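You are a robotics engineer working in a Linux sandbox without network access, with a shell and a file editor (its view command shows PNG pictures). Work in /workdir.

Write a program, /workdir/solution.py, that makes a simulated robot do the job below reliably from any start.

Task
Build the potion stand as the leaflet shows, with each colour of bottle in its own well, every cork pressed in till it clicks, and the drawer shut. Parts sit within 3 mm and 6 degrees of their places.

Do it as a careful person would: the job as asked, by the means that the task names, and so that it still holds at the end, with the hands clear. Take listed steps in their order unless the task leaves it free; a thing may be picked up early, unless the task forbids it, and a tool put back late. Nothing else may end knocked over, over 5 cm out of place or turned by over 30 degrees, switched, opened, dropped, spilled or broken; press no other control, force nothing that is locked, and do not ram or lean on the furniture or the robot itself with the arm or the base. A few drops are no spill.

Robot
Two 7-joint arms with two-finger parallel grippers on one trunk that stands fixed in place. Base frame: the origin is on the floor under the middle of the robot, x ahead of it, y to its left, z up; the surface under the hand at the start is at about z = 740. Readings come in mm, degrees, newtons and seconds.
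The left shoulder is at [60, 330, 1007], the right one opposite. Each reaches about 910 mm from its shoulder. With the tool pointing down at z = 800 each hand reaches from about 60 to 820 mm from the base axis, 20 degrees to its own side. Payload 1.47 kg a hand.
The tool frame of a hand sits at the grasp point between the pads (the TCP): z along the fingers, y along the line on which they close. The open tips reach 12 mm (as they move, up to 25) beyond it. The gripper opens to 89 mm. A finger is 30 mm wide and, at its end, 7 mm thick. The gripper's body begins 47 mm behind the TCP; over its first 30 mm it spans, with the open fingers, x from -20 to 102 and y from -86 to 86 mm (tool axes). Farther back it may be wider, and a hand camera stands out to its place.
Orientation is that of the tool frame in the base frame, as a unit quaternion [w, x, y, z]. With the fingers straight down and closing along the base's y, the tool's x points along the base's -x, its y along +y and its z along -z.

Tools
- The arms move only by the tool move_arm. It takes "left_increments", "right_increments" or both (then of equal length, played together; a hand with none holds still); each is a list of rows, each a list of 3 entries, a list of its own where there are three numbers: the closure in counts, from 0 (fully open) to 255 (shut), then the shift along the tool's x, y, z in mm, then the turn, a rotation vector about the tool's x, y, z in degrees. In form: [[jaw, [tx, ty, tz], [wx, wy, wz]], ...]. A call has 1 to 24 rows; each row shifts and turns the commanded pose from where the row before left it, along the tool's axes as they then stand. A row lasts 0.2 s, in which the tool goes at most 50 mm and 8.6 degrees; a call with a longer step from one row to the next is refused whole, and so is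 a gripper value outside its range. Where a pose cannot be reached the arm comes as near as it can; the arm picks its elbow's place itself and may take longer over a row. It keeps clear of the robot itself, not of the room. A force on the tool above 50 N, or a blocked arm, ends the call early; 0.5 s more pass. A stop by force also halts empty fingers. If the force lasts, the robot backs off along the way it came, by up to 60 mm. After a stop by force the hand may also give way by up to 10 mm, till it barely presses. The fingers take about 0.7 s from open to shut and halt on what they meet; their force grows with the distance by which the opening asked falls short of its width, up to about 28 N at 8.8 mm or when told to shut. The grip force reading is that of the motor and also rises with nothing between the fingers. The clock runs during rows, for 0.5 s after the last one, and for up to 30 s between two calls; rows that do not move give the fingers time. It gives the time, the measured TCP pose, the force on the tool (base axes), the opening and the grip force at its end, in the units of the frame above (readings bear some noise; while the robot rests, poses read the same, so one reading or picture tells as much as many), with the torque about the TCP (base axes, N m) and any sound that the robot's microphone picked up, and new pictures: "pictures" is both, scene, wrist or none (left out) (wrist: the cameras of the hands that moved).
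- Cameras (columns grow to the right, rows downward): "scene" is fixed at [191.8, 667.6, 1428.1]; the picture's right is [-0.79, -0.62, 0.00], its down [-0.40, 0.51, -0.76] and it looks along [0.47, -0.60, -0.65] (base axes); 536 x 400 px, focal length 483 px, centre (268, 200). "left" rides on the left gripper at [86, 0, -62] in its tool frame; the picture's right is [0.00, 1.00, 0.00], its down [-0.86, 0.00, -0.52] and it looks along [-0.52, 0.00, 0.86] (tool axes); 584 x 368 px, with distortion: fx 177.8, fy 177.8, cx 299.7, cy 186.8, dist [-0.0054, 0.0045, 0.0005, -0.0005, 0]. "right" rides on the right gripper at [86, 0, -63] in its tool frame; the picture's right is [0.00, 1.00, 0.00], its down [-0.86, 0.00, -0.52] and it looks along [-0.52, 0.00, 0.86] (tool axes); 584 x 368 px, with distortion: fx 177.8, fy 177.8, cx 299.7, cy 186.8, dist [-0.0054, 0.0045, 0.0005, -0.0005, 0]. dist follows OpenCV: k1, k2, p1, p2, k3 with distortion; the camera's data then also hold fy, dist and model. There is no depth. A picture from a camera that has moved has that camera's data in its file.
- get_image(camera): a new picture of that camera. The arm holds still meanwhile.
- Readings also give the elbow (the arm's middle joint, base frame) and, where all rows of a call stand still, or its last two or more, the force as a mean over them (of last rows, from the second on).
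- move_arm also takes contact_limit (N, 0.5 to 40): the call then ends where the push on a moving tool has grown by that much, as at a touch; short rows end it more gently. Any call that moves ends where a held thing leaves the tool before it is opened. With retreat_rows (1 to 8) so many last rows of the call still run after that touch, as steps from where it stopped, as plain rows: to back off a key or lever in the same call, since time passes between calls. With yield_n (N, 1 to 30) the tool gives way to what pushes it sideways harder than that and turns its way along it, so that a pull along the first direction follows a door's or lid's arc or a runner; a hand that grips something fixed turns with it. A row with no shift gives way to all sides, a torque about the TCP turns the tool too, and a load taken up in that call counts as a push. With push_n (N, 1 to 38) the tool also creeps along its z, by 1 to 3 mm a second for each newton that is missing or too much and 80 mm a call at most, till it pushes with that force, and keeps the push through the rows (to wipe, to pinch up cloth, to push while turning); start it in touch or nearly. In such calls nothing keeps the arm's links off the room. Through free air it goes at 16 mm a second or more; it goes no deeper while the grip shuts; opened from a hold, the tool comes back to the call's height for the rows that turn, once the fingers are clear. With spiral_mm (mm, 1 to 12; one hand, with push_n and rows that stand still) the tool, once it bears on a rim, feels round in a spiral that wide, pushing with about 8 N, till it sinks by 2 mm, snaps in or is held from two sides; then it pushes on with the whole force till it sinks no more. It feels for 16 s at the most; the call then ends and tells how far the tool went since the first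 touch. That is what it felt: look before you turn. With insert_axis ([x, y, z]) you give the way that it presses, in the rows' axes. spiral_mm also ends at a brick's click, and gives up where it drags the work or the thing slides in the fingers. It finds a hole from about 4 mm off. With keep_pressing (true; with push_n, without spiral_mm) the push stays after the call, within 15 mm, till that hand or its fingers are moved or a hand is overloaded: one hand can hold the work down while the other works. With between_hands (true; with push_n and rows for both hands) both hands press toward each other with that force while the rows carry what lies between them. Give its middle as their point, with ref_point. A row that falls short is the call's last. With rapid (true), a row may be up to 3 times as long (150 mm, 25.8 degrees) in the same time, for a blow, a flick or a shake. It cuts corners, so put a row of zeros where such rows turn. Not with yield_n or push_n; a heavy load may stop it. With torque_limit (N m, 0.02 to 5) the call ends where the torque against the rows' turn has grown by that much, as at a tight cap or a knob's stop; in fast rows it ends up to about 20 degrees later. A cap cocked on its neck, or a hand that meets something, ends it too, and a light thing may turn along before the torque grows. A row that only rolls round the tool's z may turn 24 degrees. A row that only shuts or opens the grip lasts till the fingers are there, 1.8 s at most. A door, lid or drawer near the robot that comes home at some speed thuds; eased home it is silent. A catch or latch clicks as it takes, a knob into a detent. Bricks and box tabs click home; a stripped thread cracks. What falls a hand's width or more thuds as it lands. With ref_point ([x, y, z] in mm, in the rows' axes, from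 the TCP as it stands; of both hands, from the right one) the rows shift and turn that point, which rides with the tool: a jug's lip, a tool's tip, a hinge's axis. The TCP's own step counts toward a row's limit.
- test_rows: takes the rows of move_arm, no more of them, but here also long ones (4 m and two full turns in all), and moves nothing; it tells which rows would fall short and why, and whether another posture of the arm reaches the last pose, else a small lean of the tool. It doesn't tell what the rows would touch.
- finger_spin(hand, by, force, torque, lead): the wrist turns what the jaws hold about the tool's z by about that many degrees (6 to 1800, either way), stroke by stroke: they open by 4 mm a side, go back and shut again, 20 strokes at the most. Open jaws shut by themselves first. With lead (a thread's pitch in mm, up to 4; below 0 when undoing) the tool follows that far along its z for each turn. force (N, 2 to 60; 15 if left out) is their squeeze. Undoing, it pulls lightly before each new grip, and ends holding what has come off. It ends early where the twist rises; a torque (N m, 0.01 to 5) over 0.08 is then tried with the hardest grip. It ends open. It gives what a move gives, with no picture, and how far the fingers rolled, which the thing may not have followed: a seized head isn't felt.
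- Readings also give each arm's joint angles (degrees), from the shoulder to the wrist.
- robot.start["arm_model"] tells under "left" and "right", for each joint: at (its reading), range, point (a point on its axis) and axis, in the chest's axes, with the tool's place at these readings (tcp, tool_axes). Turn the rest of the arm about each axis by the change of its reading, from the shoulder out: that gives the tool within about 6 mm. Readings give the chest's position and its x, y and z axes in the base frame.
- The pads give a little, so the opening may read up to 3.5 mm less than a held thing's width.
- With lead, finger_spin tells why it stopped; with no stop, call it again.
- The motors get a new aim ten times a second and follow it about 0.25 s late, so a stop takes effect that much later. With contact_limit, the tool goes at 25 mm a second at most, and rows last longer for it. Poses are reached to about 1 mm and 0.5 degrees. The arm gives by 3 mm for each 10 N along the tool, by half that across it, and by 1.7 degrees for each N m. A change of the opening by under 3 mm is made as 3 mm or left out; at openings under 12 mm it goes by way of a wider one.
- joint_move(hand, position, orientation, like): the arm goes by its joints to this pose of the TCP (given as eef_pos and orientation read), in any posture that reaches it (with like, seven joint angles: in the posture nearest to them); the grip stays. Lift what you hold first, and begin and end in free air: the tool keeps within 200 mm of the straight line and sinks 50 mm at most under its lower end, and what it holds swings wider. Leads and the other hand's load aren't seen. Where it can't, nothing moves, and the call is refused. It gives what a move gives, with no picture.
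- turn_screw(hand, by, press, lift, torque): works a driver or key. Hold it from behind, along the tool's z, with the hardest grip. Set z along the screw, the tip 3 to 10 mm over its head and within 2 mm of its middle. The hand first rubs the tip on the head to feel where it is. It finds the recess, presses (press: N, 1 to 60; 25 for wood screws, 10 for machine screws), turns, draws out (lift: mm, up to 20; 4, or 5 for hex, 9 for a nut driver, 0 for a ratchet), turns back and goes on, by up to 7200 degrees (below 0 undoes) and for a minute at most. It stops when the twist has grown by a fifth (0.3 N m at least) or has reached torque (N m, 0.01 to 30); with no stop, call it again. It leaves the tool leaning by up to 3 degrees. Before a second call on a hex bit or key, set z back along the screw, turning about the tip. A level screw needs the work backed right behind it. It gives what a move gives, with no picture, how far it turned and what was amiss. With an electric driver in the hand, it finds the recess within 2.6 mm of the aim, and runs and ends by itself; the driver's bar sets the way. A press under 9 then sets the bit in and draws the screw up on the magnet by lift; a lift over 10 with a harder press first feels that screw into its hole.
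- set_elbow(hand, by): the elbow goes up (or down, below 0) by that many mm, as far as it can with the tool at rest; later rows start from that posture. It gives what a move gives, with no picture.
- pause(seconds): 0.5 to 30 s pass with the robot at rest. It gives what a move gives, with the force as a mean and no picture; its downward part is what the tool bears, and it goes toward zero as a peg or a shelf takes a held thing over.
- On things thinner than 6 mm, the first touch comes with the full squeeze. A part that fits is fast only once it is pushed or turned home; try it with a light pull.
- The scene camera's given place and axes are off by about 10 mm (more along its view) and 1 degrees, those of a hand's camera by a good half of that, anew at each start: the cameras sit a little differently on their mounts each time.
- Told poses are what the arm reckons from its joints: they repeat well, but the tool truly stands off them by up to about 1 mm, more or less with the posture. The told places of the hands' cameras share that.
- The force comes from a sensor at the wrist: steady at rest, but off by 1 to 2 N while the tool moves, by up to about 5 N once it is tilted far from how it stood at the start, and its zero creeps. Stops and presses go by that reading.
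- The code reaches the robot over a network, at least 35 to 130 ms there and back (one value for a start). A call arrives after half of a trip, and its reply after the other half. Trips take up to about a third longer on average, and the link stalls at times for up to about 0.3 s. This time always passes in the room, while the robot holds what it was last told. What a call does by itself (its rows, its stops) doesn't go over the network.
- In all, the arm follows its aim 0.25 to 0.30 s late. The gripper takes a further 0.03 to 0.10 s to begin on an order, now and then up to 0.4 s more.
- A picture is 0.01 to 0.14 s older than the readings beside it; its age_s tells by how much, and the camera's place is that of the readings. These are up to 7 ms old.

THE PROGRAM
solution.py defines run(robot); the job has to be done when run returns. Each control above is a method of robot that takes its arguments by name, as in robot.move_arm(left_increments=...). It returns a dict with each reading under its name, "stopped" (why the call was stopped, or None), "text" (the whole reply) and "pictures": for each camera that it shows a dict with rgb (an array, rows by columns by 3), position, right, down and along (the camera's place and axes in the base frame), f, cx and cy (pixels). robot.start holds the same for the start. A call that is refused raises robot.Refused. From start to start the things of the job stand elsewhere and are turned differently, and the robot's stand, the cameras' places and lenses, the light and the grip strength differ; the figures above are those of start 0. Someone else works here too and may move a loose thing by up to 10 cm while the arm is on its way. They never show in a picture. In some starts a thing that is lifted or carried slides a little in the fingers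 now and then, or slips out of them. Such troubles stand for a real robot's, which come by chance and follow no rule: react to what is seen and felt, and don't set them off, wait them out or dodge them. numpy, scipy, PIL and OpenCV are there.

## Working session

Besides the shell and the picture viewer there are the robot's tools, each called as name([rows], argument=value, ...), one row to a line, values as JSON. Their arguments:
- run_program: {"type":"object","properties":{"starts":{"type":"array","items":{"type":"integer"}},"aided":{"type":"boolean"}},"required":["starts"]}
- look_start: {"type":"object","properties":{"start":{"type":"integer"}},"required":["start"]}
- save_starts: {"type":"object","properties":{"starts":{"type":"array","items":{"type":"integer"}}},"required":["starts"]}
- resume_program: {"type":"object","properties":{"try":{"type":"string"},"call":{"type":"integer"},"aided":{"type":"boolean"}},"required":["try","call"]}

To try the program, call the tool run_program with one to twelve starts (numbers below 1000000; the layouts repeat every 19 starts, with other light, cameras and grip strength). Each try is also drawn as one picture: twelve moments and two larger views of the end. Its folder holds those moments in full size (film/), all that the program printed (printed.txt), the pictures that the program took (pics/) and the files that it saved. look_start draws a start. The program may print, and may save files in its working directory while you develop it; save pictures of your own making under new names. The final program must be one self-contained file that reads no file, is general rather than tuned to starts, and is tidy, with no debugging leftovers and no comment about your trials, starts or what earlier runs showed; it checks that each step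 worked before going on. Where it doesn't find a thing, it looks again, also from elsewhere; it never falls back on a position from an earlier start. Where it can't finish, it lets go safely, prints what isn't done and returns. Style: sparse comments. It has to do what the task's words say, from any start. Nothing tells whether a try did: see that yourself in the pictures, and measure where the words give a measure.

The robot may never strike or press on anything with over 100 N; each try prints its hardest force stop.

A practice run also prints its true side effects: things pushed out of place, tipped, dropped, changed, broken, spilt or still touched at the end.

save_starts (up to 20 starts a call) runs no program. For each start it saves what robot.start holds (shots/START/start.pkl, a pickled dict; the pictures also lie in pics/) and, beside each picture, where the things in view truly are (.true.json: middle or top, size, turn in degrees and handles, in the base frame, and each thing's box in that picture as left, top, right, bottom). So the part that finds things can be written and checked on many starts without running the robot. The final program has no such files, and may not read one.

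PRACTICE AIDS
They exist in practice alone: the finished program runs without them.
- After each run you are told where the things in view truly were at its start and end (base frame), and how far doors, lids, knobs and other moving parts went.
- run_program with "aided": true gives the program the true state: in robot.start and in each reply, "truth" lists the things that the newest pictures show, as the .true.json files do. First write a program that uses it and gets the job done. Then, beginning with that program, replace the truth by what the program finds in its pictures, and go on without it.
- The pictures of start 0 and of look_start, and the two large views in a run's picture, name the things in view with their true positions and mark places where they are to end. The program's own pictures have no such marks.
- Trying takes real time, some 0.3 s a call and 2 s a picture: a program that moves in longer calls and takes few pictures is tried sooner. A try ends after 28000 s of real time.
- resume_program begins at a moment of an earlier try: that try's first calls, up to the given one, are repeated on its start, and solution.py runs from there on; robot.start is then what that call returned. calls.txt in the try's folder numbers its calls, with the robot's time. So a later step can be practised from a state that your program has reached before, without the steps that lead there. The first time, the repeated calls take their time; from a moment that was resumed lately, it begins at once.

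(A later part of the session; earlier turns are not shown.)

```bash
cd /workdir && cat src/60_world.py src/75_plan.py
```

```text
# ---------------------------------------------------------------- the work place, and moving about in it

LIFTS = ((0, 0, 0), (0, 0, 50), (0, 0, 110), (-70, 0, 60), (-40, 0, 180), (-110, 0, 250))


def patch(x, y, step, z=0.0):
    """A level grid of points."""
    lines = [np.linspace(a, b, int((b - a) / step) + 1) for a, b in (x, y)]
    return np.stack(np.meshgrid(*lines, [z], indexing="ij"), -1).reshape(-1, 3)


class Thing:
    """A part; its seat is its pose in the finished stand, where it mates with its hosts over some depth."""

    def __init__(self, name, shape, tint=None, seat=np.eye(4), hosts=(), depth=0.0):
        self.name, self.shape, self.tint = name, shape, tint
        self.seat, self.hosts, self.depth = seat, hosts, depth
        self.pose, self.lost, self.placed, self.done = None, True, False, False
        self.tries = self.moves = 0

    def boxes(self):
        return placed(self.shape.boxes, self.pose)


class World:
    def __init__(self, robot):
        self.robot = robot
        self.left, self.right = self.hands = Hand(robot, "left"), Hand(robot, "right")
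        self.board = Thing("board", BOARD)
        self.things, self.doubted = [self.board], []

    def other(self, hand):
        return self.right if hand is self.left else self.left

    def height(self, p):
        """The height of the mat or the table under a point."""
        x, y, _ = carry(inv(self.board.pose), p)
        (x0, x1), (y0, y1) = MAT_SPAN
        return self.board.pose[2, 3] - (0 if x0 < x < x1 and y0 < y < y1 else MAT_THICKNESS)

    def doubts(self, pose):
        """How often something was thought to be at this place, and then wasn't seen or felt there."""
        return sum(gap(T, pose)[0] < 8 for T in self.doubted)

    def headroom(self):
        """How high something may stand that isn't known of."""
        return max([32] + [np.ptp(corners(t.shape.boxes)[:, 2]) for t in self.things if t.lost and t.pose is not None])

    def solids(self, ignore=()):
        return joined(*[t.boxes() for t in self.things if not t.lost and t not in ignore])

    def nudgeable(self, thing):
        """The loose corks that a bigger thing may have pushed aside in falling."""
        return [t for t in self.things if t.shape is CORK and thing.shape is not CORK and not t.placed and not t.lost]

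    def obstacles(self, ignore=()):
        ground = joined(box(*MAT_SPAN, (-50, 0)), box(span(0, 1500), span(0, 1500), (-300, -MAT_THICKNESS)))
        return joined(self.solids(ignore), placed(ground, self.board.pose))

    @staticmethod
    def clearance(hand, q, boxes, obstacles, poses=None):
        """The least gap between obstacles and an arm that carries these boxes through rows of joint angles."""
        poses = hand.chain.forward(q)[0] if poses is None else poses
        (centres, radii), obstacles = hand.links(q), joined(obstacles, hand.body)
        arm = (point_gaps(centres[:, 4:].reshape(-1, 3), obstacles).min(1).reshape(len(centres), -1) - radii[4:]).min()
        return min(arm - 8, box_gap(joined(*[placed(boxes, T) for T in poses]), obstacles))

    @staticmethod
    def straight(hand, q, start, goal, boxes, obstacles, margin):
        """The joint angles at the end of a straight move, or None if it is blocked or out of reach."""
        distance, angle = gap(start, goal)
        poses = np.array([blend(start, goal, t) for t in np.linspace(0, 1, int(max(distance / 12, angle / 5)) + 2)])
        Q, ok = hand.chain.solve(poses, np.tile(q, (len(poses), 1)), margin=4)
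        smooth = ok.all() and np.abs(np.diff(Q, axis=0)).max() < 14 and hand.chain.strain(Q).max() < 6
        return Q[-1] if smooth and World.clearance(hand, Q, boxes, obstacles, poses) >= margin else None

    @staticmethod
    def swings(hand, q0, q1):
        """A move by the joints, cut into short legs: on a long one the arm picks its own way."""
        Q = np.linspace(q0, q1, int(np.abs(q1 - q0).max() / 50) + 2)[1:]
        return list(zip(hand.chain.forward(Q)[0], Q))

    def roam(self, hand, ends, boxes, obstacles):
        """Joint angles from one end to the other, through two random trees; None if these don't meet.

        The hand strays from the box between its ends only as far as it has to."""
        rng = np.random.default_rng(len(hand.failures))
        rooms = np.array([self.clearance(hand, q, boxes, obstacles) - 1 for q in ends])
        low, high = np.sort(hand.chain.forward(ends)[0][:, :3, 3], axis=0)

        def reach(a, b):
            for Q in np.linspace(a, b, 3 * int(np.abs(b - a).max() / 7 + 1) + 1)[1:].reshape(-1, 3, 7):
                wanted = min(18, (rooms + 0.5 * np.abs(Q[:, None] - ends).max(2).min(0)).min())
                poses = hand.chain.forward(Q)[0]
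                strayed = np.maximum(low - poses[:, :3, 3], poses[:, :3, 3] - high).max()
                if strayed > 60 + 2 * k or self.clearance(hand, Q, boxes, obstacles, poses) < wanted:
                    break
                a = Q[-1]
            return a

        trees = [[[q]] for q in ends]
        for k in range(400):
            noise = rng.normal(size=7) * (30, 25, 12, 20, 35, 35, 40) * min(1, 0.3 + k / 150)
            target = ends[0] + rng.random() * (ends[1] - ends[0]) + noise
            target = np.clip(target, hand.chain.low + 12, hand.chain.high - 12)
            for tree in trees[::1 if k % 2 else -1]:
                branch = min(tree, key=lambda b: np.linalg.norm(b[-1] - target))
                target = reach(branch[-1], target)
                tree.append(branch + [target])
            rest, path = trees[0][-1] + trees[1][-1][::-1], [ends[0]]
            if np.allclose(trees[0][-1][-1], trees[1][-1][-1]):
                while len(rest) > 1:
                    cuts = (i for i in range(len(rest) - 1, 1, -1) if np.allclose(reach(rest[0], rest[i]), rest[i]))
                    rest = rest[next(cuts, 1):]
                    path.append(rest[0])
                return path
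        return None

    def route(self, hand, goal, q, roaming=True):
        """Legs to a pose, or None; straight ones have no joint angles."""
        firm, boxes = hand.loaded(), hand.loaded(hand.pose, goal)
        obstacles = joined(self.obstacles([hand.load]), grown(self.other(hand).solid(), 4))
        ends = [(hand.pose, hand.q), (goal, q)]
        margins = [min(4, self.clearance(hand, at, firm, obstacles, [T]) - 0.5) for T, at in ends]
        if margins[1] < -4:
            return None
        if gap(hand.pose, goal)[0] < 150 and np.abs(q - hand.q).max() < 30:
            if self.straight(hand, hand.q, hand.pose, goal, boxes, obstacles, min(margins)) is not None:
                return [(goal, None)]

        @cache
        def raised(end, lift):
            (T, at), carried = ends[end], boxes if lift[0] else firm
            return self.straight(hand, at, T, moved(T, lift), carried, obstacles, margins[end]) if any(lift) else at

        def legs(a, path, b):
            middle = [leg for p, r in zip(path, path[1:]) for leg in self.swings(hand, p, r)][:-1]
            up, down = [(moved(hand.pose, a), None)] * any(a), [(goal, None)] * any(b)
            return up + middle + [(moved(goal, b), path[-1])] + down

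        wary = joined(obstacles, box(span(0, 900), span(0, 900), (-50, self.headroom()), self.board.pose))
        for a, b in sorted(product(LIFTS, LIFTS), key=lambda p: np.abs(p).sum()):
            p, r = raised(0, a), raised(1, b)
            if p is not None and r is not None:
                if self.clearance(hand, np.linspace(p, r, int(np.abs(r - p).max() / 3) + 2), boxes, wary) >= 18:
                    return legs(a, [p, r], b)
        a, b = (LIFTS[bool(self.clearance(hand, at, boxes, wary) < 20 and raised(end, LIFTS[1]) is not None)]
                for end, (_, at) in enumerate(ends))
        stops = np.array([raised(0, a), raised(1, b)])
        heeded = wary if self.clearance(hand, stops, boxes, wary) > 4 else obstacles
        path = roaming and self.roam(hand, stops, boxes, heeded)
        log("roam", hand.side, roaming, path and len(path))
        return legs(a, path, b) if path else None

    def travel(self, hand, goal, q, may_park=True):
        legs = self.route(hand, goal, q, not may_park)
        for movers in ([self.other(hand)], [hand, self.other(hand)]) if may_park else ():
            if legs is None:
                self.park(*movers)
                legs = self.route(hand, goal, q)
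        if legs is None:
            raise Trouble(f"no clear way for the {hand.side} hand")
        for pose, at in legs:
            hand.go(pose) if at is None else hand.swing(pose, at)
        if at is not None:
            hand.call("pause", seconds=0.5)

    def make_room(self, hand, q):
        """Parks the other arm if it is near this one at any of these rows of joint angles."""
        other = self.other(hand)
        if self.clearance(hand, np.array(q), hand.loaded(), other.solid()) < 12:
            self.park(other)

    def park(self, *hands):
        """Takes hands to their own sides, out of each other's way, if there is a way."""
        for hand in hands:
            x, y, z = hand.chain.points[0]
            place = shift(x + 170, y * 1.7, z + 80)
            options = [(place @ aim(a), q) for a in range(0, 360, 45) for q in hand.chain.postures(place @ aim(a))[:1]]
            if gap(hand.pose, place)[0] > 10:
                pose, q = min(options, key=lambda o: hand.chain.strain(o[1]) + np.abs(o[1] - hand.q).max() / 200)
                with suppress(Trouble):
                    self.travel(hand, pose, q, may_park=False)

    def lens(self, hand, pose, other_q=None):
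        blockers = joined(hand.own_blockers(pose), self.other(hand).solid(other_q))
        return Lens(hand.picture, pose @ hand.camera, hand.mount, blockers)

    def view(self, hand, picture):
        return View(picture, hand.mount, joined(hand.own_blockers(hand.pose), grown(self.other(hand).solid(), 1)))

    def look(self, hand):
        """A new view from a hand; the mat in it tells what white looks like."""
        view = self.view(hand, hand.snapshot())
        P = carry(self.board.pose, patch((-190, 110), span(0, 350), 20))
        u, v = np.rint(view.project(P[view.shows(P + UP, self.solids())])).astype(int).T
        if hand.white is None or len(u) > 150:
            hand.white = np.median(view.image[v, u] if len(u) > 20 else view.image.reshape(-1, 3), 0)
        view.white = hand.white
        return view

    def reachable(self, hand, pose, margin=20.0, obstacles=None):
        """Joint angles for an empty hand at a pose, clear of everything; else None."""
        obstacles = self.obstacles() if obstacles is None else obstacles
        if box_gap(placed(hand.boxes(), pose), obstacles) >= margin:
            for q in hand.chain.postures(pose)[:3]:
                if hand.chain.strain(q) < 4 and self.clearance(hand, q, hand.boxes(), obstacles) >= margin:
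                    return q
        return None

    @staticmethod
    def viewpoints(hand, point, obstacles, margin):
        """Poses within reach from which a hand's camera has a point in the free part of its picture."""
        poses = [frame(point) @ aim(heading, slope) @ spin("z", roll) @ shift(z=-distance) @ spin("y", aside)
                 @ frame(-hand.camera[:3, 3]) for heading, slope, roll, distance, aside in
                 product(range(0, 360, 24), (35, 55, 72), (0, 90, 180, 270), (140, 185, 250), (0, 22))]
        return [T for T in poses if 280 < np.linalg.norm(carry(T, (0, 0, -279)) - hand.chain.points[0]) < 690
                and T[2, 2] < -0.2 and box_gap(placed(hand.boxes(), T), obstacles, margin) >= margin]

    def survey(self, points, times=2.0):
        """Yields views from above till each of these points on the table has been seen well enough."""
        low, high = points.min(0), points.max(0)
        places = patch((low[0] - 40, high[0]), (low[1], high[1]), 75, self.board.pose[2, 3])
        options, lowest = [], max(150, self.headroom() + 48)
        for hand, p, height, swung in product(self.hands, places, (lowest, lowest + 65), (-60, 0, 60)):
            x, y, _ = p - hand.chain.points[0]
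            pose = frame(p + height * UP) @ aim(np.degrees(np.arctan2(y, x)) + swung, -8)
            across = -p[1] * np.sign(hand.chain.points[0, 1])
            if 280 < np.hypot(x, y) < 720 and across < 110 and box_gap(placed(hand.boxes(), pose), self.solids()) > 20:
                lens = Lens(hand.picture, pose @ hand.camera, hand.mount, hand.own_blockers(pose))
                eye = lens.pose[:3, 3]
                near = np.clip((400 - np.linalg.norm(points - eye, axis=1)) / 160, 0, 1)
                near[near > 0] *= lens.shows(points[near > 0] + 8 * UP, self.solids(), 12)
                options.append((hand, pose, eye, near))
        need, hand = np.full(len(points), times), None

        def gain(option):
            return np.minimum(option[3], need).mean() * (1 if option[0] is hand else 0.6)

        while options and need.mean() > 0.03 * times:
            options.sort(key=gain)
            if gain(options[-1]) < 0.012:
                break
            mover, pose, eye, near = options.pop()
            q = self.reachable(mover, pose)
            if q is not None:
                if hand not in (None, mover):
                    self.park(hand)
                hand = mover
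                with suppress(Trouble):
                    self.travel(hand, pose, q)
                    need = np.maximum(need - near, 0)
                    options = [o for o in options if np.linalg.norm(o[2] - eye) > 70]
                    yield self.look(hand)


# ---------------------------------------------------------------- choosing grips

class Grip:
    """A way to hold a part: the fingertips' frame in the part's, the width there, and how little it is liked."""

    def __init__(self, tips, width, cost, seats):
        self.pose, self.width, self.cost, self.seats = tips @ shift(z=-tip_reach(width)), width, cost, seats

    def swept(self, hand, spare):
        """The room that a hand takes in coming and going, in the part's frame."""
        return joined(*[placed(hand.boxes(self.width + spare, self.width), self.pose @ shift(z=-d)) for d in (0, 45)])


def grips(point, heading, pitch, width, cost=0.0, seats=True, swivel=0):
    """A grip, with the camera to either side. Those that can't seat a part serve to set it down elsewhere."""
    tips = shift(*point) @ aim(heading, pitch)
    return [Grip(tips @ spin("z", swivel + a), width, cost, seats) for a in (0, 180)]


def cork_grips(pitch, cost):
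    """The finger's corner stays just off the top that the cork lies on, and its end crosses the head's underside."""
    x = min(0.0, 5.6 - 15 * np.cos(np.radians(pitch))) if pitch > 25 else 0.0
    return grips((x, 0, 1.0 + x * np.tan(np.radians(pitch))), 0, pitch, 14.6, cost)


def askew(shape, heading, pitch, aside, depth):
    """Grips on a lying cork or bottle from any side; it is held aside of the pads' middle, at some depth."""
    T = shift(z=4) @ spin("x", heading)
    across = carry(inv(T), corners(shape.boxes))[:, 1]
    tips = T @ shift(y=(across.min() + across.max()) / 2) @ aim(0, 90 - pitch) @ shift(aside, 0, depth)
    return [Grip(tips @ spin("z", a), np.ptp(across), 3 + pitch / 30, False) for a in (0, 180)]


def side_on(point, depth, heading, width, swivel, cost=0.0):
    """Grips from two opposite faces, the tips going to some depth past a point; for parts that have fallen over."""
    return [g for a in (heading, heading + 180)
            for g in grips(carry(frame(point) @ spin("z", a), (depth, 0, 0)), a, 90, width, cost, False, swivel)]


SHELF_GRIPS = ([g for z, pitch in product((-4.5, 1.5), (0, -15, 15, -30, 30))
                for g in grips((0, 0, z), 90, pitch, 38.2, abs(pitch) / 30 + 0.4 * (z > 0))]
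               + [g for y, pitch in ((0, 0), (22, 0), (22, 15)) for g in grips((0, y, 3), 90, pitch, 38.2, 2)]
               + [g for y in (-45, 45) for g in side_on((0, y, 5.3), 5, 0, 9.4, 90)]
               + [g for y, (z, pitch) in product((25, 45, 62), ((1, 0), (9.5, 180)))
                  for g in grips((0, y, z), 90, pitch, 38.2, abs(y - 45) / 40, seats=False)])
GRIPS = {
    SIDE: [g for x, z, pitch, cost in ((6, 54.5, 25, 0), (10, 52, 40, 0.5), (12, 52, 55, 1), (-20, 19, 50, 3))
           for g in grips((x, 0, z), 0, pitch, 5.7, cost)] + grips((42.5, 0, 128), 0, 0, 5.7, 1, seats=False)
    + side_on((22, 0, 54), 3.3, 90, 55.5, 0) + side_on((-30, 0, 19.15), 3.3, 90, 53.3, 90, 0.5)
    + side_on((42.5, 0, 108), 3.3, 90, 14.6, 0) + side_on((42.5, 0, 135), 3.3, 90, 14.6, 0, 1),
    LOWER_SHELF: SHELF_GRIPS,
    UPPER_SHELF: SHELF_GRIPS,
    SIGN: [g for y, pitch in product((0, -20, 20), range(-60, 61, 12))
           for g in grips((0, y, 16), 90, pitch, 3, abs(pitch) / 50 + abs(y) / 40)]
    + [g for y, pitch in ((-40, 24), (40, -24)) for g in grips((0, y, 14), 90, pitch, 3, 1.5)]
    + [g for k, (y, width) in product((-1, 1), ((8, 40.2), (22, 40), (36, 38.1), (69, 26)))
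       for g in side_on((0, k * y, width / 2), 2.1, 0, width, 90)],
    DRAWER: [g for y, z, pitch in product((-25, 25), (7.5, 14), (0, -15, 15)) if z > 10 or not pitch
             for g in grips((-21, y, z), 90, pitch, 3.8, abs(pitch) / 30 + z / 4)]
    + [g for y in (-36, 36) for g in side_on((0, y, 15.85), 0, 0, 31.7, 90)
       + grips((0, y, 16), 90, 180, 45.8, seats=False) + grips((0, y, 14), 90, 0, 45.8, 0.5, seats=False)
       + grips((21, y, 14), 90, 0, 3.8, 1, seats=False)],
    BOTTLE: [g for pitch, cost in ((0, 0.2), (20, 0), (45, 0.3), (60, 0.8))
             for g in grips((0, 0, 18 + pitch / 25), 0, pitch, 23.2, cost)]
    + grips((9, 0, 24), 0, 90, 23.2, 2) + grips((4.5, 0, 16), 0, 90, 23.2, 3, seats=False),
    CORK: [g for pitch, cost in ((0, 0), (20, 0), (35, 0.4), (45, 0), (60, 0.3)) for g in cork_grips(pitch, cost)]
    + grips((5.6, 0, 16.5), 0, 90, 14.6, 2.0)
    + [g for z in (10, 4.5) for g in grips((-8, 0, z), 0, 180, 14.6, 1.0, seats=False)]
    + grips((5.6, 0, 6), 0, 90, 14.6, seats=False)
    + [g for y in (-9, 9) for g in grips((5.6, y, 2.15), 0, 90, 20.7, 1.0, seats=False, swivel=90)],
}
GRIPS = {shape: [g for g in found if box_gap(placed(WRIST, g.pose), shape.boxes) > 3] for shape, found in GRIPS.items()}
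ASKEW = {CORK: [g for heading, hold in product(range(0, 360, 20), ((0, 8, 5.6), (25, 10.9, 4.1), (45, 11.2, 3.9)))
                for g in askew(CORK, heading, *hold)],
         BOTTLE: [g for heading, hold in product((90, 270), ((0, 0, 9), (0, 8, 9), (25, 6, 6.5), (45, 8, 6.5)))
                  for g in askew(BOTTLE, heading, *hold)]}
TOUCHES = [Grip(aim(heading, pitch) @ shift(x=-edge) @ spin("z", a), 0, pitch / 15, False)
           for heading, pitch in product(range(0, 360, 20), (0, 25, 45, 60))
           for a, edge in (((0, 15), (180, 15), (90, 7), (270, 7)) if pitch else [(0, 0)])]
PUSHES = {
    DRAWER: [g for a in (20, 35, 50) for g in
             grips(carry(shift(-36.7, 0, 16.2) @ aim(0, a), (15, 0, 0)), 0, a, 0, abs(a - 35) / 30)],
    CORK: [g for a in (0, 12, 24, 36) for g in
           grips(carry(shift(z=12.5) @ aim(0, a), (-14.5 * (a > 0), 0, 0)), 0, a, 0, a / 20)],
}


def alike(shape, pose):
    """The poses in which a part is the same as in this one, as far as a grip can use them."""
    if shape in ROUND and abs(pose[2, 2]) < 0.7:
        axis = unit(pose[:3, 2] * (1, 1, abs(pose[2, 2]) > 0.1))
        y = unit(np.cross(UP, axis))
        return [frame(pose[:3, 3], np.c_[np.cross(y, axis), y, axis])]
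    step = 20 if shape in ROUND else 180 if shape in SHELVES else 360
    return [pose @ spin("z", a) for a in range(0, 360, step)]


class Stance:
    """A hand on a part at some place: the loaded hand comes or goes along way, the open one along its fingers."""

    def __init__(self, hand, grip, at, way, obstacles, spares, rises=(0,)):
        self.hand, self.grip, self.at, self.way, self.obstacles = hand, grip, at, way, obstacles
        self.cost = np.inf
        reach = np.linalg.norm(carry(at @ grip.pose, (0, 0, -279)) - hand.chain.points[0])
        for rise, spare in product(rises, spares) if 200 < reach < 735 else ():
            self.pose, self.opening = moved(at @ grip.pose, rise * UP), grip.width + spare
            self.room = box_gap(placed(hand.boxes(self.opening, grip.width), self.pose), obstacles, 8)
            if self.room > 0.9:
                self.off, self.rise = self.pose @ shift(z=-45), rise
                self.cost = grip.cost / 2 + abs(reach - 480) / 250 + 0.5 / self.room + 4 / spare + rise / 3
                self.cost += (12 - box_gap(placed(WRIST, self.pose), obstacles, 12)) / 6
                self.cost += 1.5 * hand.failed_near(self.pose) + self.blind()
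                break

    def blind(self):
        """Whether something stands between the hand's camera and its fingertips."""
        eye = carry(self.pose, self.hand.camera[:3, 3])
        sight = carry(self.pose, (0, 0, tip_reach(self.grip.width))) - eye
        return bool(first_hit(eye, unit(sight)[None], self.obstacles)[0] < np.linalg.norm(sight))

    @cached_property
    def q(self):
        """Joint angles on the part, off it with open fingers, and along the way with the load; or None."""
        hand, margin = self.hand, min(self.room, 2) - 0.5
        for q in hand.chain.postures(self.pose)[:3]:
            ends = [World.straight(hand, q, self.pose, end, hand.boxes(opening), self.obstacles, margin)
                    for end, opening in ((self.off, self.opening), (moved(self.pose, self.way), self.grip.width))]
            if hand.chain.strain(q) < 3.5 and not any(end is None for end in ends):
                return q, *ends
        return None

    @property
    def strain(self):
        return self.hand.chain.strain(self.q).max()


def stances(hand, grip, shape, pose, *rest):
    """A grip's stances on a part, the best first; a shelf is rather not turned end for end."""
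    found = [Stance(hand, grip, at, *rest) for at in alike(shape, pose)]
    if shape in SHELVES:
        found[1].cost += 3
    return sorted([s for s in found if s.cost < np.inf], key=lambda s: s.cost)


def pick_ups(hand, grip, shape, pose, obstacles):
    return stances(hand, grip, shape, pose, 26 * UP, obstacles, (16, 9, 5), (0, 1, 2.2))


def best_stance(options, enough=2):
    """The easiest of the first few stances that the arm can really take, with its cost."""
    able = islice((s for s in sorted(options, key=lambda s: s.cost) if s.cost < np.inf and s.q is not None), enough)
    return min([(s.cost + s.strain / 2, s) for s in able], key=lambda c: c[0], default=(np.inf, None))


class Transfer:
    """The best hand and grip to take a part from one pose to another; pick is None if there is none."""

    def __init__(self, holds, shape, start, goal, way, before, after):
        options = []
        for hand, grip in holds:
            picks = pick_ups(hand, grip, shape, start, before)
            puts = stances(hand, grip, shape, goal, way, after, (9, 4)) if picks else []
            if puts:
                options.append((picks[0].cost + puts[0].cost, picks, puts))
        self.pick, self.put, self.cost = None, None, np.inf
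        for least, picks, puts in sorted(options, key=lambda o: o[0]):
            if least < self.cost - 0.6:
                cost, pick = best_stance(picks[:8])
                more, put = best_stance(puts[:8] if pick else [])
                if cost + more < self.cost:
                    self.cost, self.pick, self.put = cost + more, pick, put


def meeting(giver, hold, taker, grip, ground, obstacles):
    """The easiest stances of two hands on the same part in free air between the arms, or None."""
    turns, middle = Rotation.random(400, 0).as_matrix(), (hold.pose + grip.pose)[:3, 3] / 2
    places = [giver.chain.points[0] * (1, 0, 0) + (x, 0, ground + z) for x in (290, 380) for z in (200, 290)]
    poses = np.array([frame(p - R @ middle, R) for p in places for R in turns])
    awkward = poses[:, 2, 3] / 3
    for hand, g in (giver, hold), (taker, grip):
        wrist, shoulder = (poses @ g.pose @ shift(z=-279))[:, :3, 3], hand.chain.points[0]
        awkward = awkward + np.abs(np.linalg.norm(wrist - shoulder, axis=1) - 430)
        awkward += 2 * np.maximum(0, 120 - wrist[:, 1] * np.sign(shoulder[1]))
        awkward += 2 * np.maximum(0, ground + 260 - wrist[:, 2])

    def pairs():
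        for at in poses[np.argsort(awkward)[:80]]:
            give = Stance(giver, hold, at, np.zeros(3), obstacles, [9])
            take = Stance(taker, grip, at, np.zeros(3), obstacles, [12])
            if (give.cost + take.cost < np.inf and give.q is not None and take.q is not None
                    and World.clearance(taker, np.array(take.q), taker.boxes(take.opening), giver.solid(give.q[0])) > 4
                    and World.clearance(giver, give.q[0], placed(giver.load.shape.boxes, giver.grip), obstacles) > 20):
                yield give, take

    return min(islice(pairs(), 4), key=lambda pair: sum(s.cost + s.strain for s in pair), default=None)
```

```bash
cd /workdir && cat d.py && cat t88.py && ls runs/041_start116 && cat runs/041_start116/printed.txt && ls runs/041_start116/pics | sed -n '1,400p' | tr '\n' ' ' | cut -c1-6000
```

```text
"""All dev helpers in one namespace: exec(open('d.py').read())"""
exec(open('/workdir/dev.py').read())
exec(compile(open('/workdir/harness.py').read(),'harness.py','exec'))
import io,contextlib,os
def stock(path,fresh=False):
    path='/workdir/runs/'+path; c=path+'/stock.pkl'; b=Builder(Tape(None,path))
    if fresh or not os.path.exists(c):
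        b.calibrate(); V=b.take_stock()
        pickle.dump(([(t.pose,t.lost) for t in b.things],[(h.mount.x,h.white) for h in b.hands]),open(c,'wb'))
    P,H=pickle.load(open(c,'rb'))[-2:]
    for t,p in zip(b.things,P): t.pose,t.lost=p
    for h,p in zip(b.hands,H): h.mount.x,h.white=getattr(p[0],'x',p[0]),p[1]
    return b
def replay(path,upto=None,quiet=True):
    """Replays a run up to a call; returns the Builder and the views taken."""
    seen=[]; keep=[]
    o1,o2=World.look,Builder.__init__
    def look(s,h): v=o1(s,h); seen.append(v); v.n=s.robot.n; return v
    def init(s,r): keep.append(s); o2(s,r)
    World.look,Builder.__init__=look,init
    try:
        with contextlib.redirect_stdout(io.StringIO() if quiet else sys.stdout): _run(Tape(None,'/workdir/runs/'+path,upto))
    except (EndOfLog,Trouble) as e: print(e)
    World.look,Builder.__init__=o1,o2
    return keep[0],seen
_logs={}
def getlog(path):
    if path not in _logs: _logs[path]=_load('/workdir/runs/'+path)
    return _logs[path]
def states(path):
    out=[]
    with open(f'/workdir/runs/{path}/states.pkl','rb') as f:
        while True:
            try: out.append(pickle.load(f))
            except Exception: return out
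def at(path,n,when='post',kind=None):
    """Builder, thing and views at the last measure/look up to call n."""
    S=[s for s in states(path) if s['n']<=n and kind in (None,s['kind'])][-1]; L=getlog(path); n=S['n']
    class R: start=_unpack(L[0]); Refused=_Refused
    b=Builder(R); by={t.name:t for t in b.things}
    for t,(nm,p,l,pl) in zip(b.things,S[when]): t.pose,t.lost,t.placed,t.done=p,l,pl,pl
    for h,(p,q,o,m,ld,w),wh in zip(b.hands,S['hands'],S['white']):
        h.pose,h.aimed,h.q,h.opening,h.mount.x,h.width,h.white=p,p,q,o,m,w,wh
        if ld: h.load,h.grip=by[ld],inv(p)@by[ld].pose
    V=[]
    for k,w in zip((n-1,n),S['wob']) if S['kind']=='measure' else [(n,np.zeros(6))]:
        h=getattr(b,L[k][1]['camera'])
        v=View(_unpack(L[k][2])['pictures'][h.side],h.mount,joined(h.own_blockers(h.pose),grown(b.other(h).solid(),1))); v.white=h.white
        if when=='post': v.wobble.x=w
        V.append(v)
    return b,by.get(S['thing']),V
import glob,json,sys,numpy as np,cv2
d='runs/'+sys.argv[1]; p=np.array(eval(sys.argv[2]),float); ims=[]
for nm in sys.argv[3:]:
    j=glob.glob(f'{d}/pics/{nm}_*.json')[0]; c=json.load(open(j)); im=cv2.imread(j.replace('.json','.png'))
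    Q=(p-c['position'])@np.array([c['right'],c['down'],c['along']]).T
    u,v=Q[:2]/Q[2]*c['f']+(c['cx'],c['cy']); r=max(18,36/Q[2]*c['f'])
    t=cv2.warpAffine(im,np.array([[r/140,0,u-r],[0,r/140,v-r]]),(280,280),flags=cv2.WARP_INVERSE_MAP|cv2.INTER_CUBIC)
    cv2.putText(t,j.split('/')[-1][:-5]+' '+str(np.round(np.array(c['position'])-p).astype(int).tolist()),(3,16),0,.5,(0,0,255),2); ims.append(t)
while len(ims)%5: ims.append(ims[0]*0)
cv2.imwrite('v/m.png',np.vstack([np.hstack(ims[i:i+5]) for i in range(0,len(ims),5)]))
calls.txt
film
film.png
pics
printed.txt
solution.py
the cork of the yellow bottle doesn't sit right
the cork of the yellow bottle isn't where it was
the cork of the pink bottle isn't to be found
the left hand didn't get to its place (out of reach)
the left hand didn't get to its place (out of reach)
the left hand didn't get to its place (out of reach)
the left hand didn't get to its place (out of reach)
Not in place: cork of the yellow bottle
000_left.json 000_left.png 000_right.json 000_right.png 000_scene.json 000_scene.png 002_left.json 002_left.png 004_left.json 004_left.png 006_left.json 006_left.png 009_right.json 009_right.png 011_right.json 011_right.png 013_right.json 013_right.png 023_left.json 023_left.png 034_left.json 034_left.png 037_left.json 037_left.png 054_left.json 054_left.png 065_right.json 065_right.png 067_right.json 067_right.png 079_right.json 079_right.png 085_right.json 085_right.png 090_right.json 090_right.png 096_right.json 096_right.png 1003_left.json 1003_left.png 1008_left.json 1008_left.png 1013_left.json 1013_left.png 1022_left.json 1022_left.png 1030_left.json 1030_left.png 103_left.json 103_left.png 1041_right.json 1041_right.png 1044_right.json 1044_right.png 1051_right.json 1051_right.png 1055_right.json 1055_right.png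 1059_right.json 1059_right.png 1067_right.json 1067_right.png 1075_left.json 1075_left.png 107_left.json 107_left.png 1094_left.json 1094_left.png 1095_right.json 1095_right.png 1098_left.json 1098_left.png 1099_right.json 1099_right.png 1102_left.json 1102_left.png 1103_right.json 1103_right.png 1106_left.json 1106_left.png 1107_right.json 1107_right.png 1119_left.json 1119_left.png 1120_right.json 1120_right.png 1123_left.json 1123_left.png 1124_right.json 1124_right.png 1127_left.json 1127_left.png 1128_right.json 1128_right.png 1131_left.json 1131_left.png 1132_right.json 1132_right.png 1149_left.json 1149_left.png 1153_left.json 1153_left.png 1157_left.json 1157_left.png 116_left.json 116_left.png 1171_left.json 1171_left.png 1172_right.json 1172_right.png 1175_left.json 1175_left.png 1176_right.json 1176_right.png 1180_left.json 1180_left.png 1181_right.json 1181_right.png 1216_left.json 1216_left.png 1239_left.json 1239_left.png 1240_right.json 1240_right.png 1244_left.json 1244_left.png 1245_right.json 1245_right.png 1249_left.json 1249_left.png 1250_right.json 1250_right.png 125_right.json 125_right.png 1288_left.json 1288_left.png 1302_left.json 1302_left.png 1303_right.json 1303_right.png 1307_left.json 1307_left.png 1308_right.json 1308_right.png 1310_left.json 1310_left.png 1311_right.json 1311_right.png 1315_left.json 1315_left.png 1316_right.json 1316_right.png 1345_left.json 1345_left.png 134_right.json 134_right.png 1365_left.json 1365_left.png 1366_right.json 1366_right.png 1369_left.json 1369_left.png 1370_right.json 1370_right.png 1375_left.json 1375_left.png 1376_right.json 1376_right.png 140_left.json 140_left.png 155_left.json 155_left.png 156_right.json 156_right.png 159_left.json 159_left.png 160_right.json 160_right.png 175_left.json 175_left.png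 176_right.json 176_right.png 181_left.json 181_left.png 182_right.json 182_right.png 185_left.json 185_left.png 186_right.json 186_right.png 196_left.json 196_left.png 213_left.json 213_left.png 214_right.json 214_right.png 217_left.json 217_left.png 218_right.json 218_right.png 222_left.json 222_left.png 223_right.json 223_right.png 226_left.json 226_left.png 227_right.json 227_right.png 238_right.json 238_right.png 251_left.json 251_left.png 252_right.json 252_right.png 256_left.json 256_left.png 257_right.json 257_right.png 261_left.json 261_left.png 262_right.json 262_right.png 265_left.json 265_left.png 266_right.json 266_right.png 274_right.json 274_right.png 292_left.json 292_left.png 293_right.json 293_right.png 296_left.json 296_left.png 297_right.json 297_right.png 302_left.json 302_left.png 303_right.json 303_right.png 306_left.json 306_left.png 307_right.json 307_right.png 312_right.json 312_right.png 321_left.json 321_left.png 322_right.json 322_right.png 325_left.json 325_left.png 326_right.json 326_right.png 331_left.json 331_left.png 332_right.json 332_right.png 336_left.json 336_left.png 337_right.json 337_right.png 342_right.json 342_right.png 360_left.json 360_left.png 361_right.json 361_right.png 364_left.json 364_left.png 365_right.json 365_right.png 369_left.json 369_left.png 370_right.json 370_right.png 387_left.json 387_left.png 388_right.json 388_right.png 404_right.json 404_right.png 417_left.json 417_left.png 418_right.json 418_right.png 421_left.json 421_left.png 422_right.json 422_right.png 426_left.json 426_left.png 427_right.json 427_right.png 431_left.json 431_left.png 432_right.json 432_right.png 442_right.json 442_right.png 464_left.json 464_left.png 465_right.json 465_right.png 468_left.json 468_left.png 469_right.json 469_right.png 474_left.json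 474_left.png 475_right.json 475_right.png 478_left.json 478_left.png 479_right.json 479_right.png 491_right.json 491_right.png 508_left.json 508_left.png 509_right.json 509_right.png 512_left.json 512_left.png 513_right.json 513_right.png 515_left.json 515_left.png 516_right.json 516_right.png 520_left.json 520_left.png 521_right.json 521_right.png 524_left.json 524_left.png 525_right.json 525_right.png 539_right.json 539_right.png 552_left.json 552_left.png 553_right.json 553_right.png 557_left.json 557_left.png 558_right.json 558_right.png 560_left.json 560_left.png 561_right.json 561_right.png 569_left.json 569_left.png 570_right.json 570_right.png 573_left.json 573_left.png 574_right.json 574_right.png 581_left.json 581_left.png 582_right.json 582_right.png 592_right.json 592_right.png 614_right.json 614_right.png 622_right.json 622_right.png 631_left.json 631_left.png 649_left.json 649_left.png 650_right.json 650_right.png 653_left.json 653_left.png 654_right.json 654_right.png 656_left.json 656_left.png 657_right.json 657_right.png 661_left.json 661_left.png 662_right.json 662_right.png 665_left.json 665_left.png 666_right.json 666_right.png 679_left.json 679_left.png 694_left.json 694_left.png 695_right.json 695_right.png 703_left.json 703_left.png 
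```

```bash
cd /workdir && cat src/50_hand.py; cat mk.sh; cat ed.py; ls; ls runs | tr '\n' ' '
```

```text
# ---------------------------------------------------------------- the hands

class Trouble(Exception):
    """A step didn't work; it may be tried again."""


class Hand:
    def __init__(self, robot, side):
        self.robot, self.side, self.chain = robot, side, Chain(robot.start, side)
        self.mount = Unknown([7, 7, 7, 0.7, 0.7, 0.7])
        self.jaw, self.load, self.grip, self.width, self.seats = 0, None, None, 0.0, True
        self.white, self.failures, self.clicks = None, [], 0
        self.read(robot.start)
        self.aimed, self.picture = self.pose, robot.start["pictures"][side]
        self.camera = inv(self.pose) @ camera_pose(self.picture)
        x, y, z = self.chain.points[0]
        self.body = joined(box(span(x, 72), span(y, 72), (0, z + 70)), drum(150, (0, z + 150), shift(x, -y)),
                           box((-300, 30), span(0, 80), (0, z + 800)))

    def read(self, reply):
        w, x, y, z = reply[self.side + "_orientation"]
        self.pose = frame(reply[self.side + "_eef_pos"], Rotation.from_quat([x, y, z, w]).as_matrix())
        self.q = np.array(reply[self.side + "_joint angles"], float)
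        self.force = np.array(reply[self.side + "_wrist_force"], float)
        self.opening = reply[self.side + "_opening"]
        self.stopped = reply["stopped"]
        self.clicks += any(line.startswith("heard") and ("snap" in line or "click" in line)
                           for line in reply["text"].splitlines())
        self.text = reply["text"]  # DEV
        if self.load:
            self.load.pose = self.pose @ self.grip
            if self.opening < max(self.width - 4.5, 0.3 * self.width):
                self.slipped()

    def slipped(self):
        """The fingers have given: when they come to rest, they tell if they still hold the part."""
        thing = self.let_go()
        self.call("pause", seconds=1)
        self.aimed, thing.lost = self.pose, self.opening < 0.9
        if thing.lost:
            raise Trouble(f"the {thing.name} slipped out of the {self.side} hand")
        self.take(thing, False)
        raise Trouble(f"the {thing.name} turned in the {self.side} hand")

    def call(self, tool, **arguments):
        try:
            self.read(getattr(self.robot, tool)(**arguments))
        except self.robot.Refused as refusal:
            raise Trouble(f"{tool} was refused: {refusal}") from None

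    def take(self, thing, seats):
        self.load, self.grip, self.width, self.seats = thing, inv(self.pose) @ thing.pose, self.opening, seats

    def failed_near(self, pose):
        return sum(max(gap(pose, T)) < 25 for T in self.failures)

    def let_go(self):
        thing, self.load = self.load, None
        return thing

    def lower(self):
        """Lets the held part go where it first touches something below."""
        self.line(moved(self.aimed, -400 * UP), 4, contact_limit=3)
        self.let_go()
        self.open(self.opening + 10)
        self.line(self.aimed @ shift(z=-45), 10)

    def snapshot(self):
        self.picture = self.robot.get_image(camera=self.side)["pictures"][self.side]
        return self.picture

    def rows(self, steps, **options):
        rows = [[self.jaw, s[:3].tolist(), s[3:].tolist()] for s in steps]
        self.call("move_arm", **{self.side + "_increments": rows}, **options)

    def line(self, goal, pace=30.0, **options):
        """Straight to a pose; False if something stopped the hand."""
        start = self.aimed
        distance, angle = gap(start, goal)
        n = int(max(distance / pace, angle / 7)) + 1
        poses = [blend(start, goal, i / n) for i in range(n + 1)]
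        steps = [untwist(inv(a) @ b) for a, b in zip(poses, poses[1:])]
        for i in range(0, n, 24):
            self.aimed = poses[min(n, i + 24)]
            self.rows(steps[i:i + 24], **options)
            if self.stopped:
                way = goal[:3, 3] - start[:3, 3]
                self.aimed = blend(start, goal, (self.pose[:3, 3] - start[:3, 3]) @ way / (way @ way + 1e-9))
                break
        self.aimed = blend(self.aimed, self.pose, 1 if max(gap(self.aimed, self.pose)) > 4 else 0.2)
        return not self.stopped

    def go(self, goal, pace=30.0, **options):
        if not self.line(goal, pace, **options) or max(gap(self.pose, goal)) > 5:
            raise Trouble(f"the {self.side} hand didn't get to its place ({self.stopped or 'out of reach'})")

    def swing(self, goal, q, halvings=2):
        """By the joints; where the arm finds no way, by halves, and the shortest of them straight."""
        x, y, z, w = Rotation.from_matrix(goal[:3, :3]).as_quat().tolist()
        try:
            self.read(self.robot.joint_move(hand=self.side, position=goal[:3, 3].tolist(), orientation=[w, x, y, z],
                                            like=q.tolist()))
        except self.robot.Refused:
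            log("REFUSED", self.side, halvings, self.q, q)
            if halvings and np.abs(q - self.q).max() > 12:
                middle = (self.q + q) / 2
                self.swing(self.chain.forward(middle)[0][0], middle, halvings - 1)
                self.swing(goal, q, halvings - 1)
            else:
                self.go(goal)
            return
        self.aimed = self.pose if self.stopped else goal
        if self.stopped:
            raise Trouble(f"the {self.side} arm was stopped on its way ({self.stopped})")

    def press(self, way, most):
        """Pushes ever harder along a way, giving to the sides, till a step after a click; then draws back."""
        R, sunk, idle, clicks = self.aimed[:3, :3], np.zeros(3), self.force, self.clicks
        push, aside = 0.0, np.zeros(3)
        for _ in range(20):
            clicked = self.clicks > clicks
            step = way * np.clip((most - push) / 2, 0.6, 3.5) + np.clip(0.2 * aside, -1, 1)
            self.rows([np.r_[step @ R, 0, 0, 0]])
            push, sunk = (idle - self.force) @ way, sunk + step
            aside = self.force - idle + push * way
            log("press", self.pose[:3, 3] - self.aimed[:3, 3], self.force, self.clicks - clicks)
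            if clicked or self.stopped or push > most - 0.5:
                break
        if not self.stopped:
            self.rows([np.r_[-sunk @ R / 8, 0, 0, 0]] * 8)
        self.aimed = self.pose

    def pinches(self, boxes):
        """Whether both pads bear on these solids, give or take a little to either side."""
        pad = patch(span(0, 14), (tip_reach(self.width) - 40, tip_reach(self.width) - 1), 2)[:, (0, 2, 1)]
        return any(all(point_gaps(carry(self.pose, pad + (0, y, 0)), boxes).min() < 0
                       for y in span(aside, max(0.0, self.width / 2 - 1.8))) for aside in (0, -1.5, 1.5))

    def open(self, opening):
        jaw = int(np.clip(round((88.9 - opening) / 0.3505), 0, 255)) if opening else 255
        if jaw != self.jaw:
            self.jaw = jaw
            self.rows([np.zeros(6)])

    def boxes(self, opening=None, narrowest=None):
        return joined(finger_boxes(self.opening if opening is None else opening, narrowest), grown(WRIST, 3))

    def loaded(self, *poses):
        """The hand with its load; at the given poses also with the load slid down in the fingers."""
        holds = [self.grip] + [inv(T) @ shift(z=-25) @ T @ self.grip for T in poses] if self.load else []
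        return joined(self.boxes(), *[placed(self.load.shape.boxes, hold) for hold in holds])

    def links(self, q):
        """Centres and radii of balls that cover the arm, for rows of joint angles."""
        _, P, axes = self.chain.forward(q)
        balls = [(P[:, 0] + (P[:, 2] - P[:, 0]) * t, 75) for t in (0.4, 0.7, 1)]
        balls += [(P[:, 3] + (P[:, 4] - P[:, 3]) * t, 85 - 25 * t) for t in np.linspace(0, 1, 6)]
        balls += [(P[:, 4] + axes[:, 5] * k, 55) for k in (-45, 45)]
        return np.stack([c for c, _ in balls], 1), np.array([r for _, r in balls])

    def solid(self, q=None):
        """The whole arm as boxes in the base frame."""
        centres, radii = self.links(self.q if q is None else q)
        balls = [box(*[span(v, 0.8 * r) for v in c]) for c, r in zip(centres[0], radii)]
        return joined(placed(self.boxes(), self.pose if q is None else self.chain.forward(q)[0][0]), *balls)

    def own_blockers(self, pose):
        return placed(joined(grown(finger_boxes(self.opening), 1.2), PALM), pose)
#!/bin/sh
cd /workdir; if [ "$1" = final ]; then cat src/*.py | grep -v -E '^ *log\(|# DEV' > solution.py; else cat src/*.py harness.py > solution.py; [ -n "$1" ] && echo "{\"try\":\"$1\",\"call\":$2}" > devcfg.json; fi; python -m py_compile solution.py
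def sub(f,a,b,n=1):
    s=open(f).read(); assert s.count(a)>=1,(f,a); assert n==0 or s.count(a)==n,(f,a,s.count(a)); open(f,'w').write(s.replace(a,b))
K,S,V,KIT,H,W,F,HU,P,B=['/workdir/src/'+x for x in ('10_kin.py','20_shape.py','30_view.py','40_kit.py','50_hand.py','60_world.py','70_find.py','72_hunt.py','75_plan.py','80_build.py')]
__pycache__
ba.py
cal4.pkl
cal8.pkl
calls.py
d.py
dev.py
devcfg.json
dims.pkl
drops.py
e1.py
e2.py
e3.py
e4.py
e5.py
e6.py
ed.py
f1.py
f2.py
f3.py
f4.py
f5.py
harness.py
hook_off.py
jm.pkl
jm2.pkl
kitp.py
lib0.py
m2.py
m3.py
mk.sh
mock.py
mont.py
o1.txt
o2.txt
off.py
pics
raw.py
runs
shots
show.py
solution.py
src
start0
starts.pkl
t1.py
t10.py
t11.py
t12.py
t13.py
t14.py
t15.py
t16.py
t17.py
t18.py
t19.py
t2.py
t20.py
t21.py
t22.py
t23.py
t24.py
t25.py
t26.py
t27.py
t3.py
t30.py
t31.py
t32.py
t33.py
t34.py
t35.py
t36.py
t4.py
t40.py
t41.py
t42.py
t43.py
t44.py
t45.py
t46.py
t47.py
t5.py
t50.py
t51.py
t52.py
t53.py
t54.py
t55.py
t56.py
t57.py
t58.py
t6.py
t60.py
t61.py
t62.py
t63.py
t64.py
t65.py
t66.py
t67.py
t68.py
t69.py
t7.py
t70.py
t71.py
t72.py
t73.py
t74.py
t75.py
t76.py
t77.py
t78.py
t79.py
t8.py
t80.py
t81.py
t82.py
t83.py
t84.py
t85.py
t86.py
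t87.py
t88.py
t9.py
tr.sh
unused.py
v
x0.py
002_start1 003_start8 004_start8 005_start4 006_start4 007_start4 008_start0 008_start13 008_start5 008_start7 009_start0 009_start13 009_start5 009_start7 010_start5 011_start5 012_start5 013_start4 013_start9 014_start9 015_start9 016_start1 016_start4 017_start1 017_start2 017_start3 017_start4 018_start2 018_start4 019_start10 019_start2 019_start6 020_start0 020_start2 020_start3 020_start5 020_start7 020_start8 021_start3 022_start3 023_start3 024_start1 024_start11 024_start12 024_start13 024_start14 024_start15 024_start16 024_start17 024_start18 024_start9 025_start1 025_start11 025_start12 025_start13 025_start14 025_start15 025_start9 026_start22 026_start24 026_start28 026_start32 026_start33 026_start35 026_start36 026_start37 027_start19 027_start21 027_start23 027_start25 027_start26 027_start27 027_start29 027_start52 028_start1 028_start12 028_start16 028_start19 028_start21 028_start29 028_start5 028_start9 029_start38 029_start39 029_start40 029_start41 029_start42 029_start43 029_start44 029_start45 030_start46 030_start47 030_start48 030_start49 030_start50 030_start51 030_start53 030_start54 031_start55 031_start56 031_start57 031_start58 031_start59 031_start60 031_start61 031_start62 032_start60 032_start63 032_start64 032_start65 032_start66 032_start67 032_start68 032_start69 033_start70 033_start71 033_start72 033_start73 033_start74 033_start75 033_start76 033_start77 034_start78 034_start79 034_start80 034_start81 034_start82 034_start83 034_start84 034_start85 035_start86 035_start87 035_start88 035_start89 035_start90 035_start91 035_start92 035_start93 037_start88 038_start88 039_start100 039_start101 039_start94 039_start95 039_start96 039_start97 039_start98 039_start99 040_start102 040_start103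 040_start104 040_start105 040_start106 040_start107 040_start108 040_start109 041_start110 041_start111 041_start112 041_start113 041_start114 041_start115 041_start116 041_start117 x88 
```

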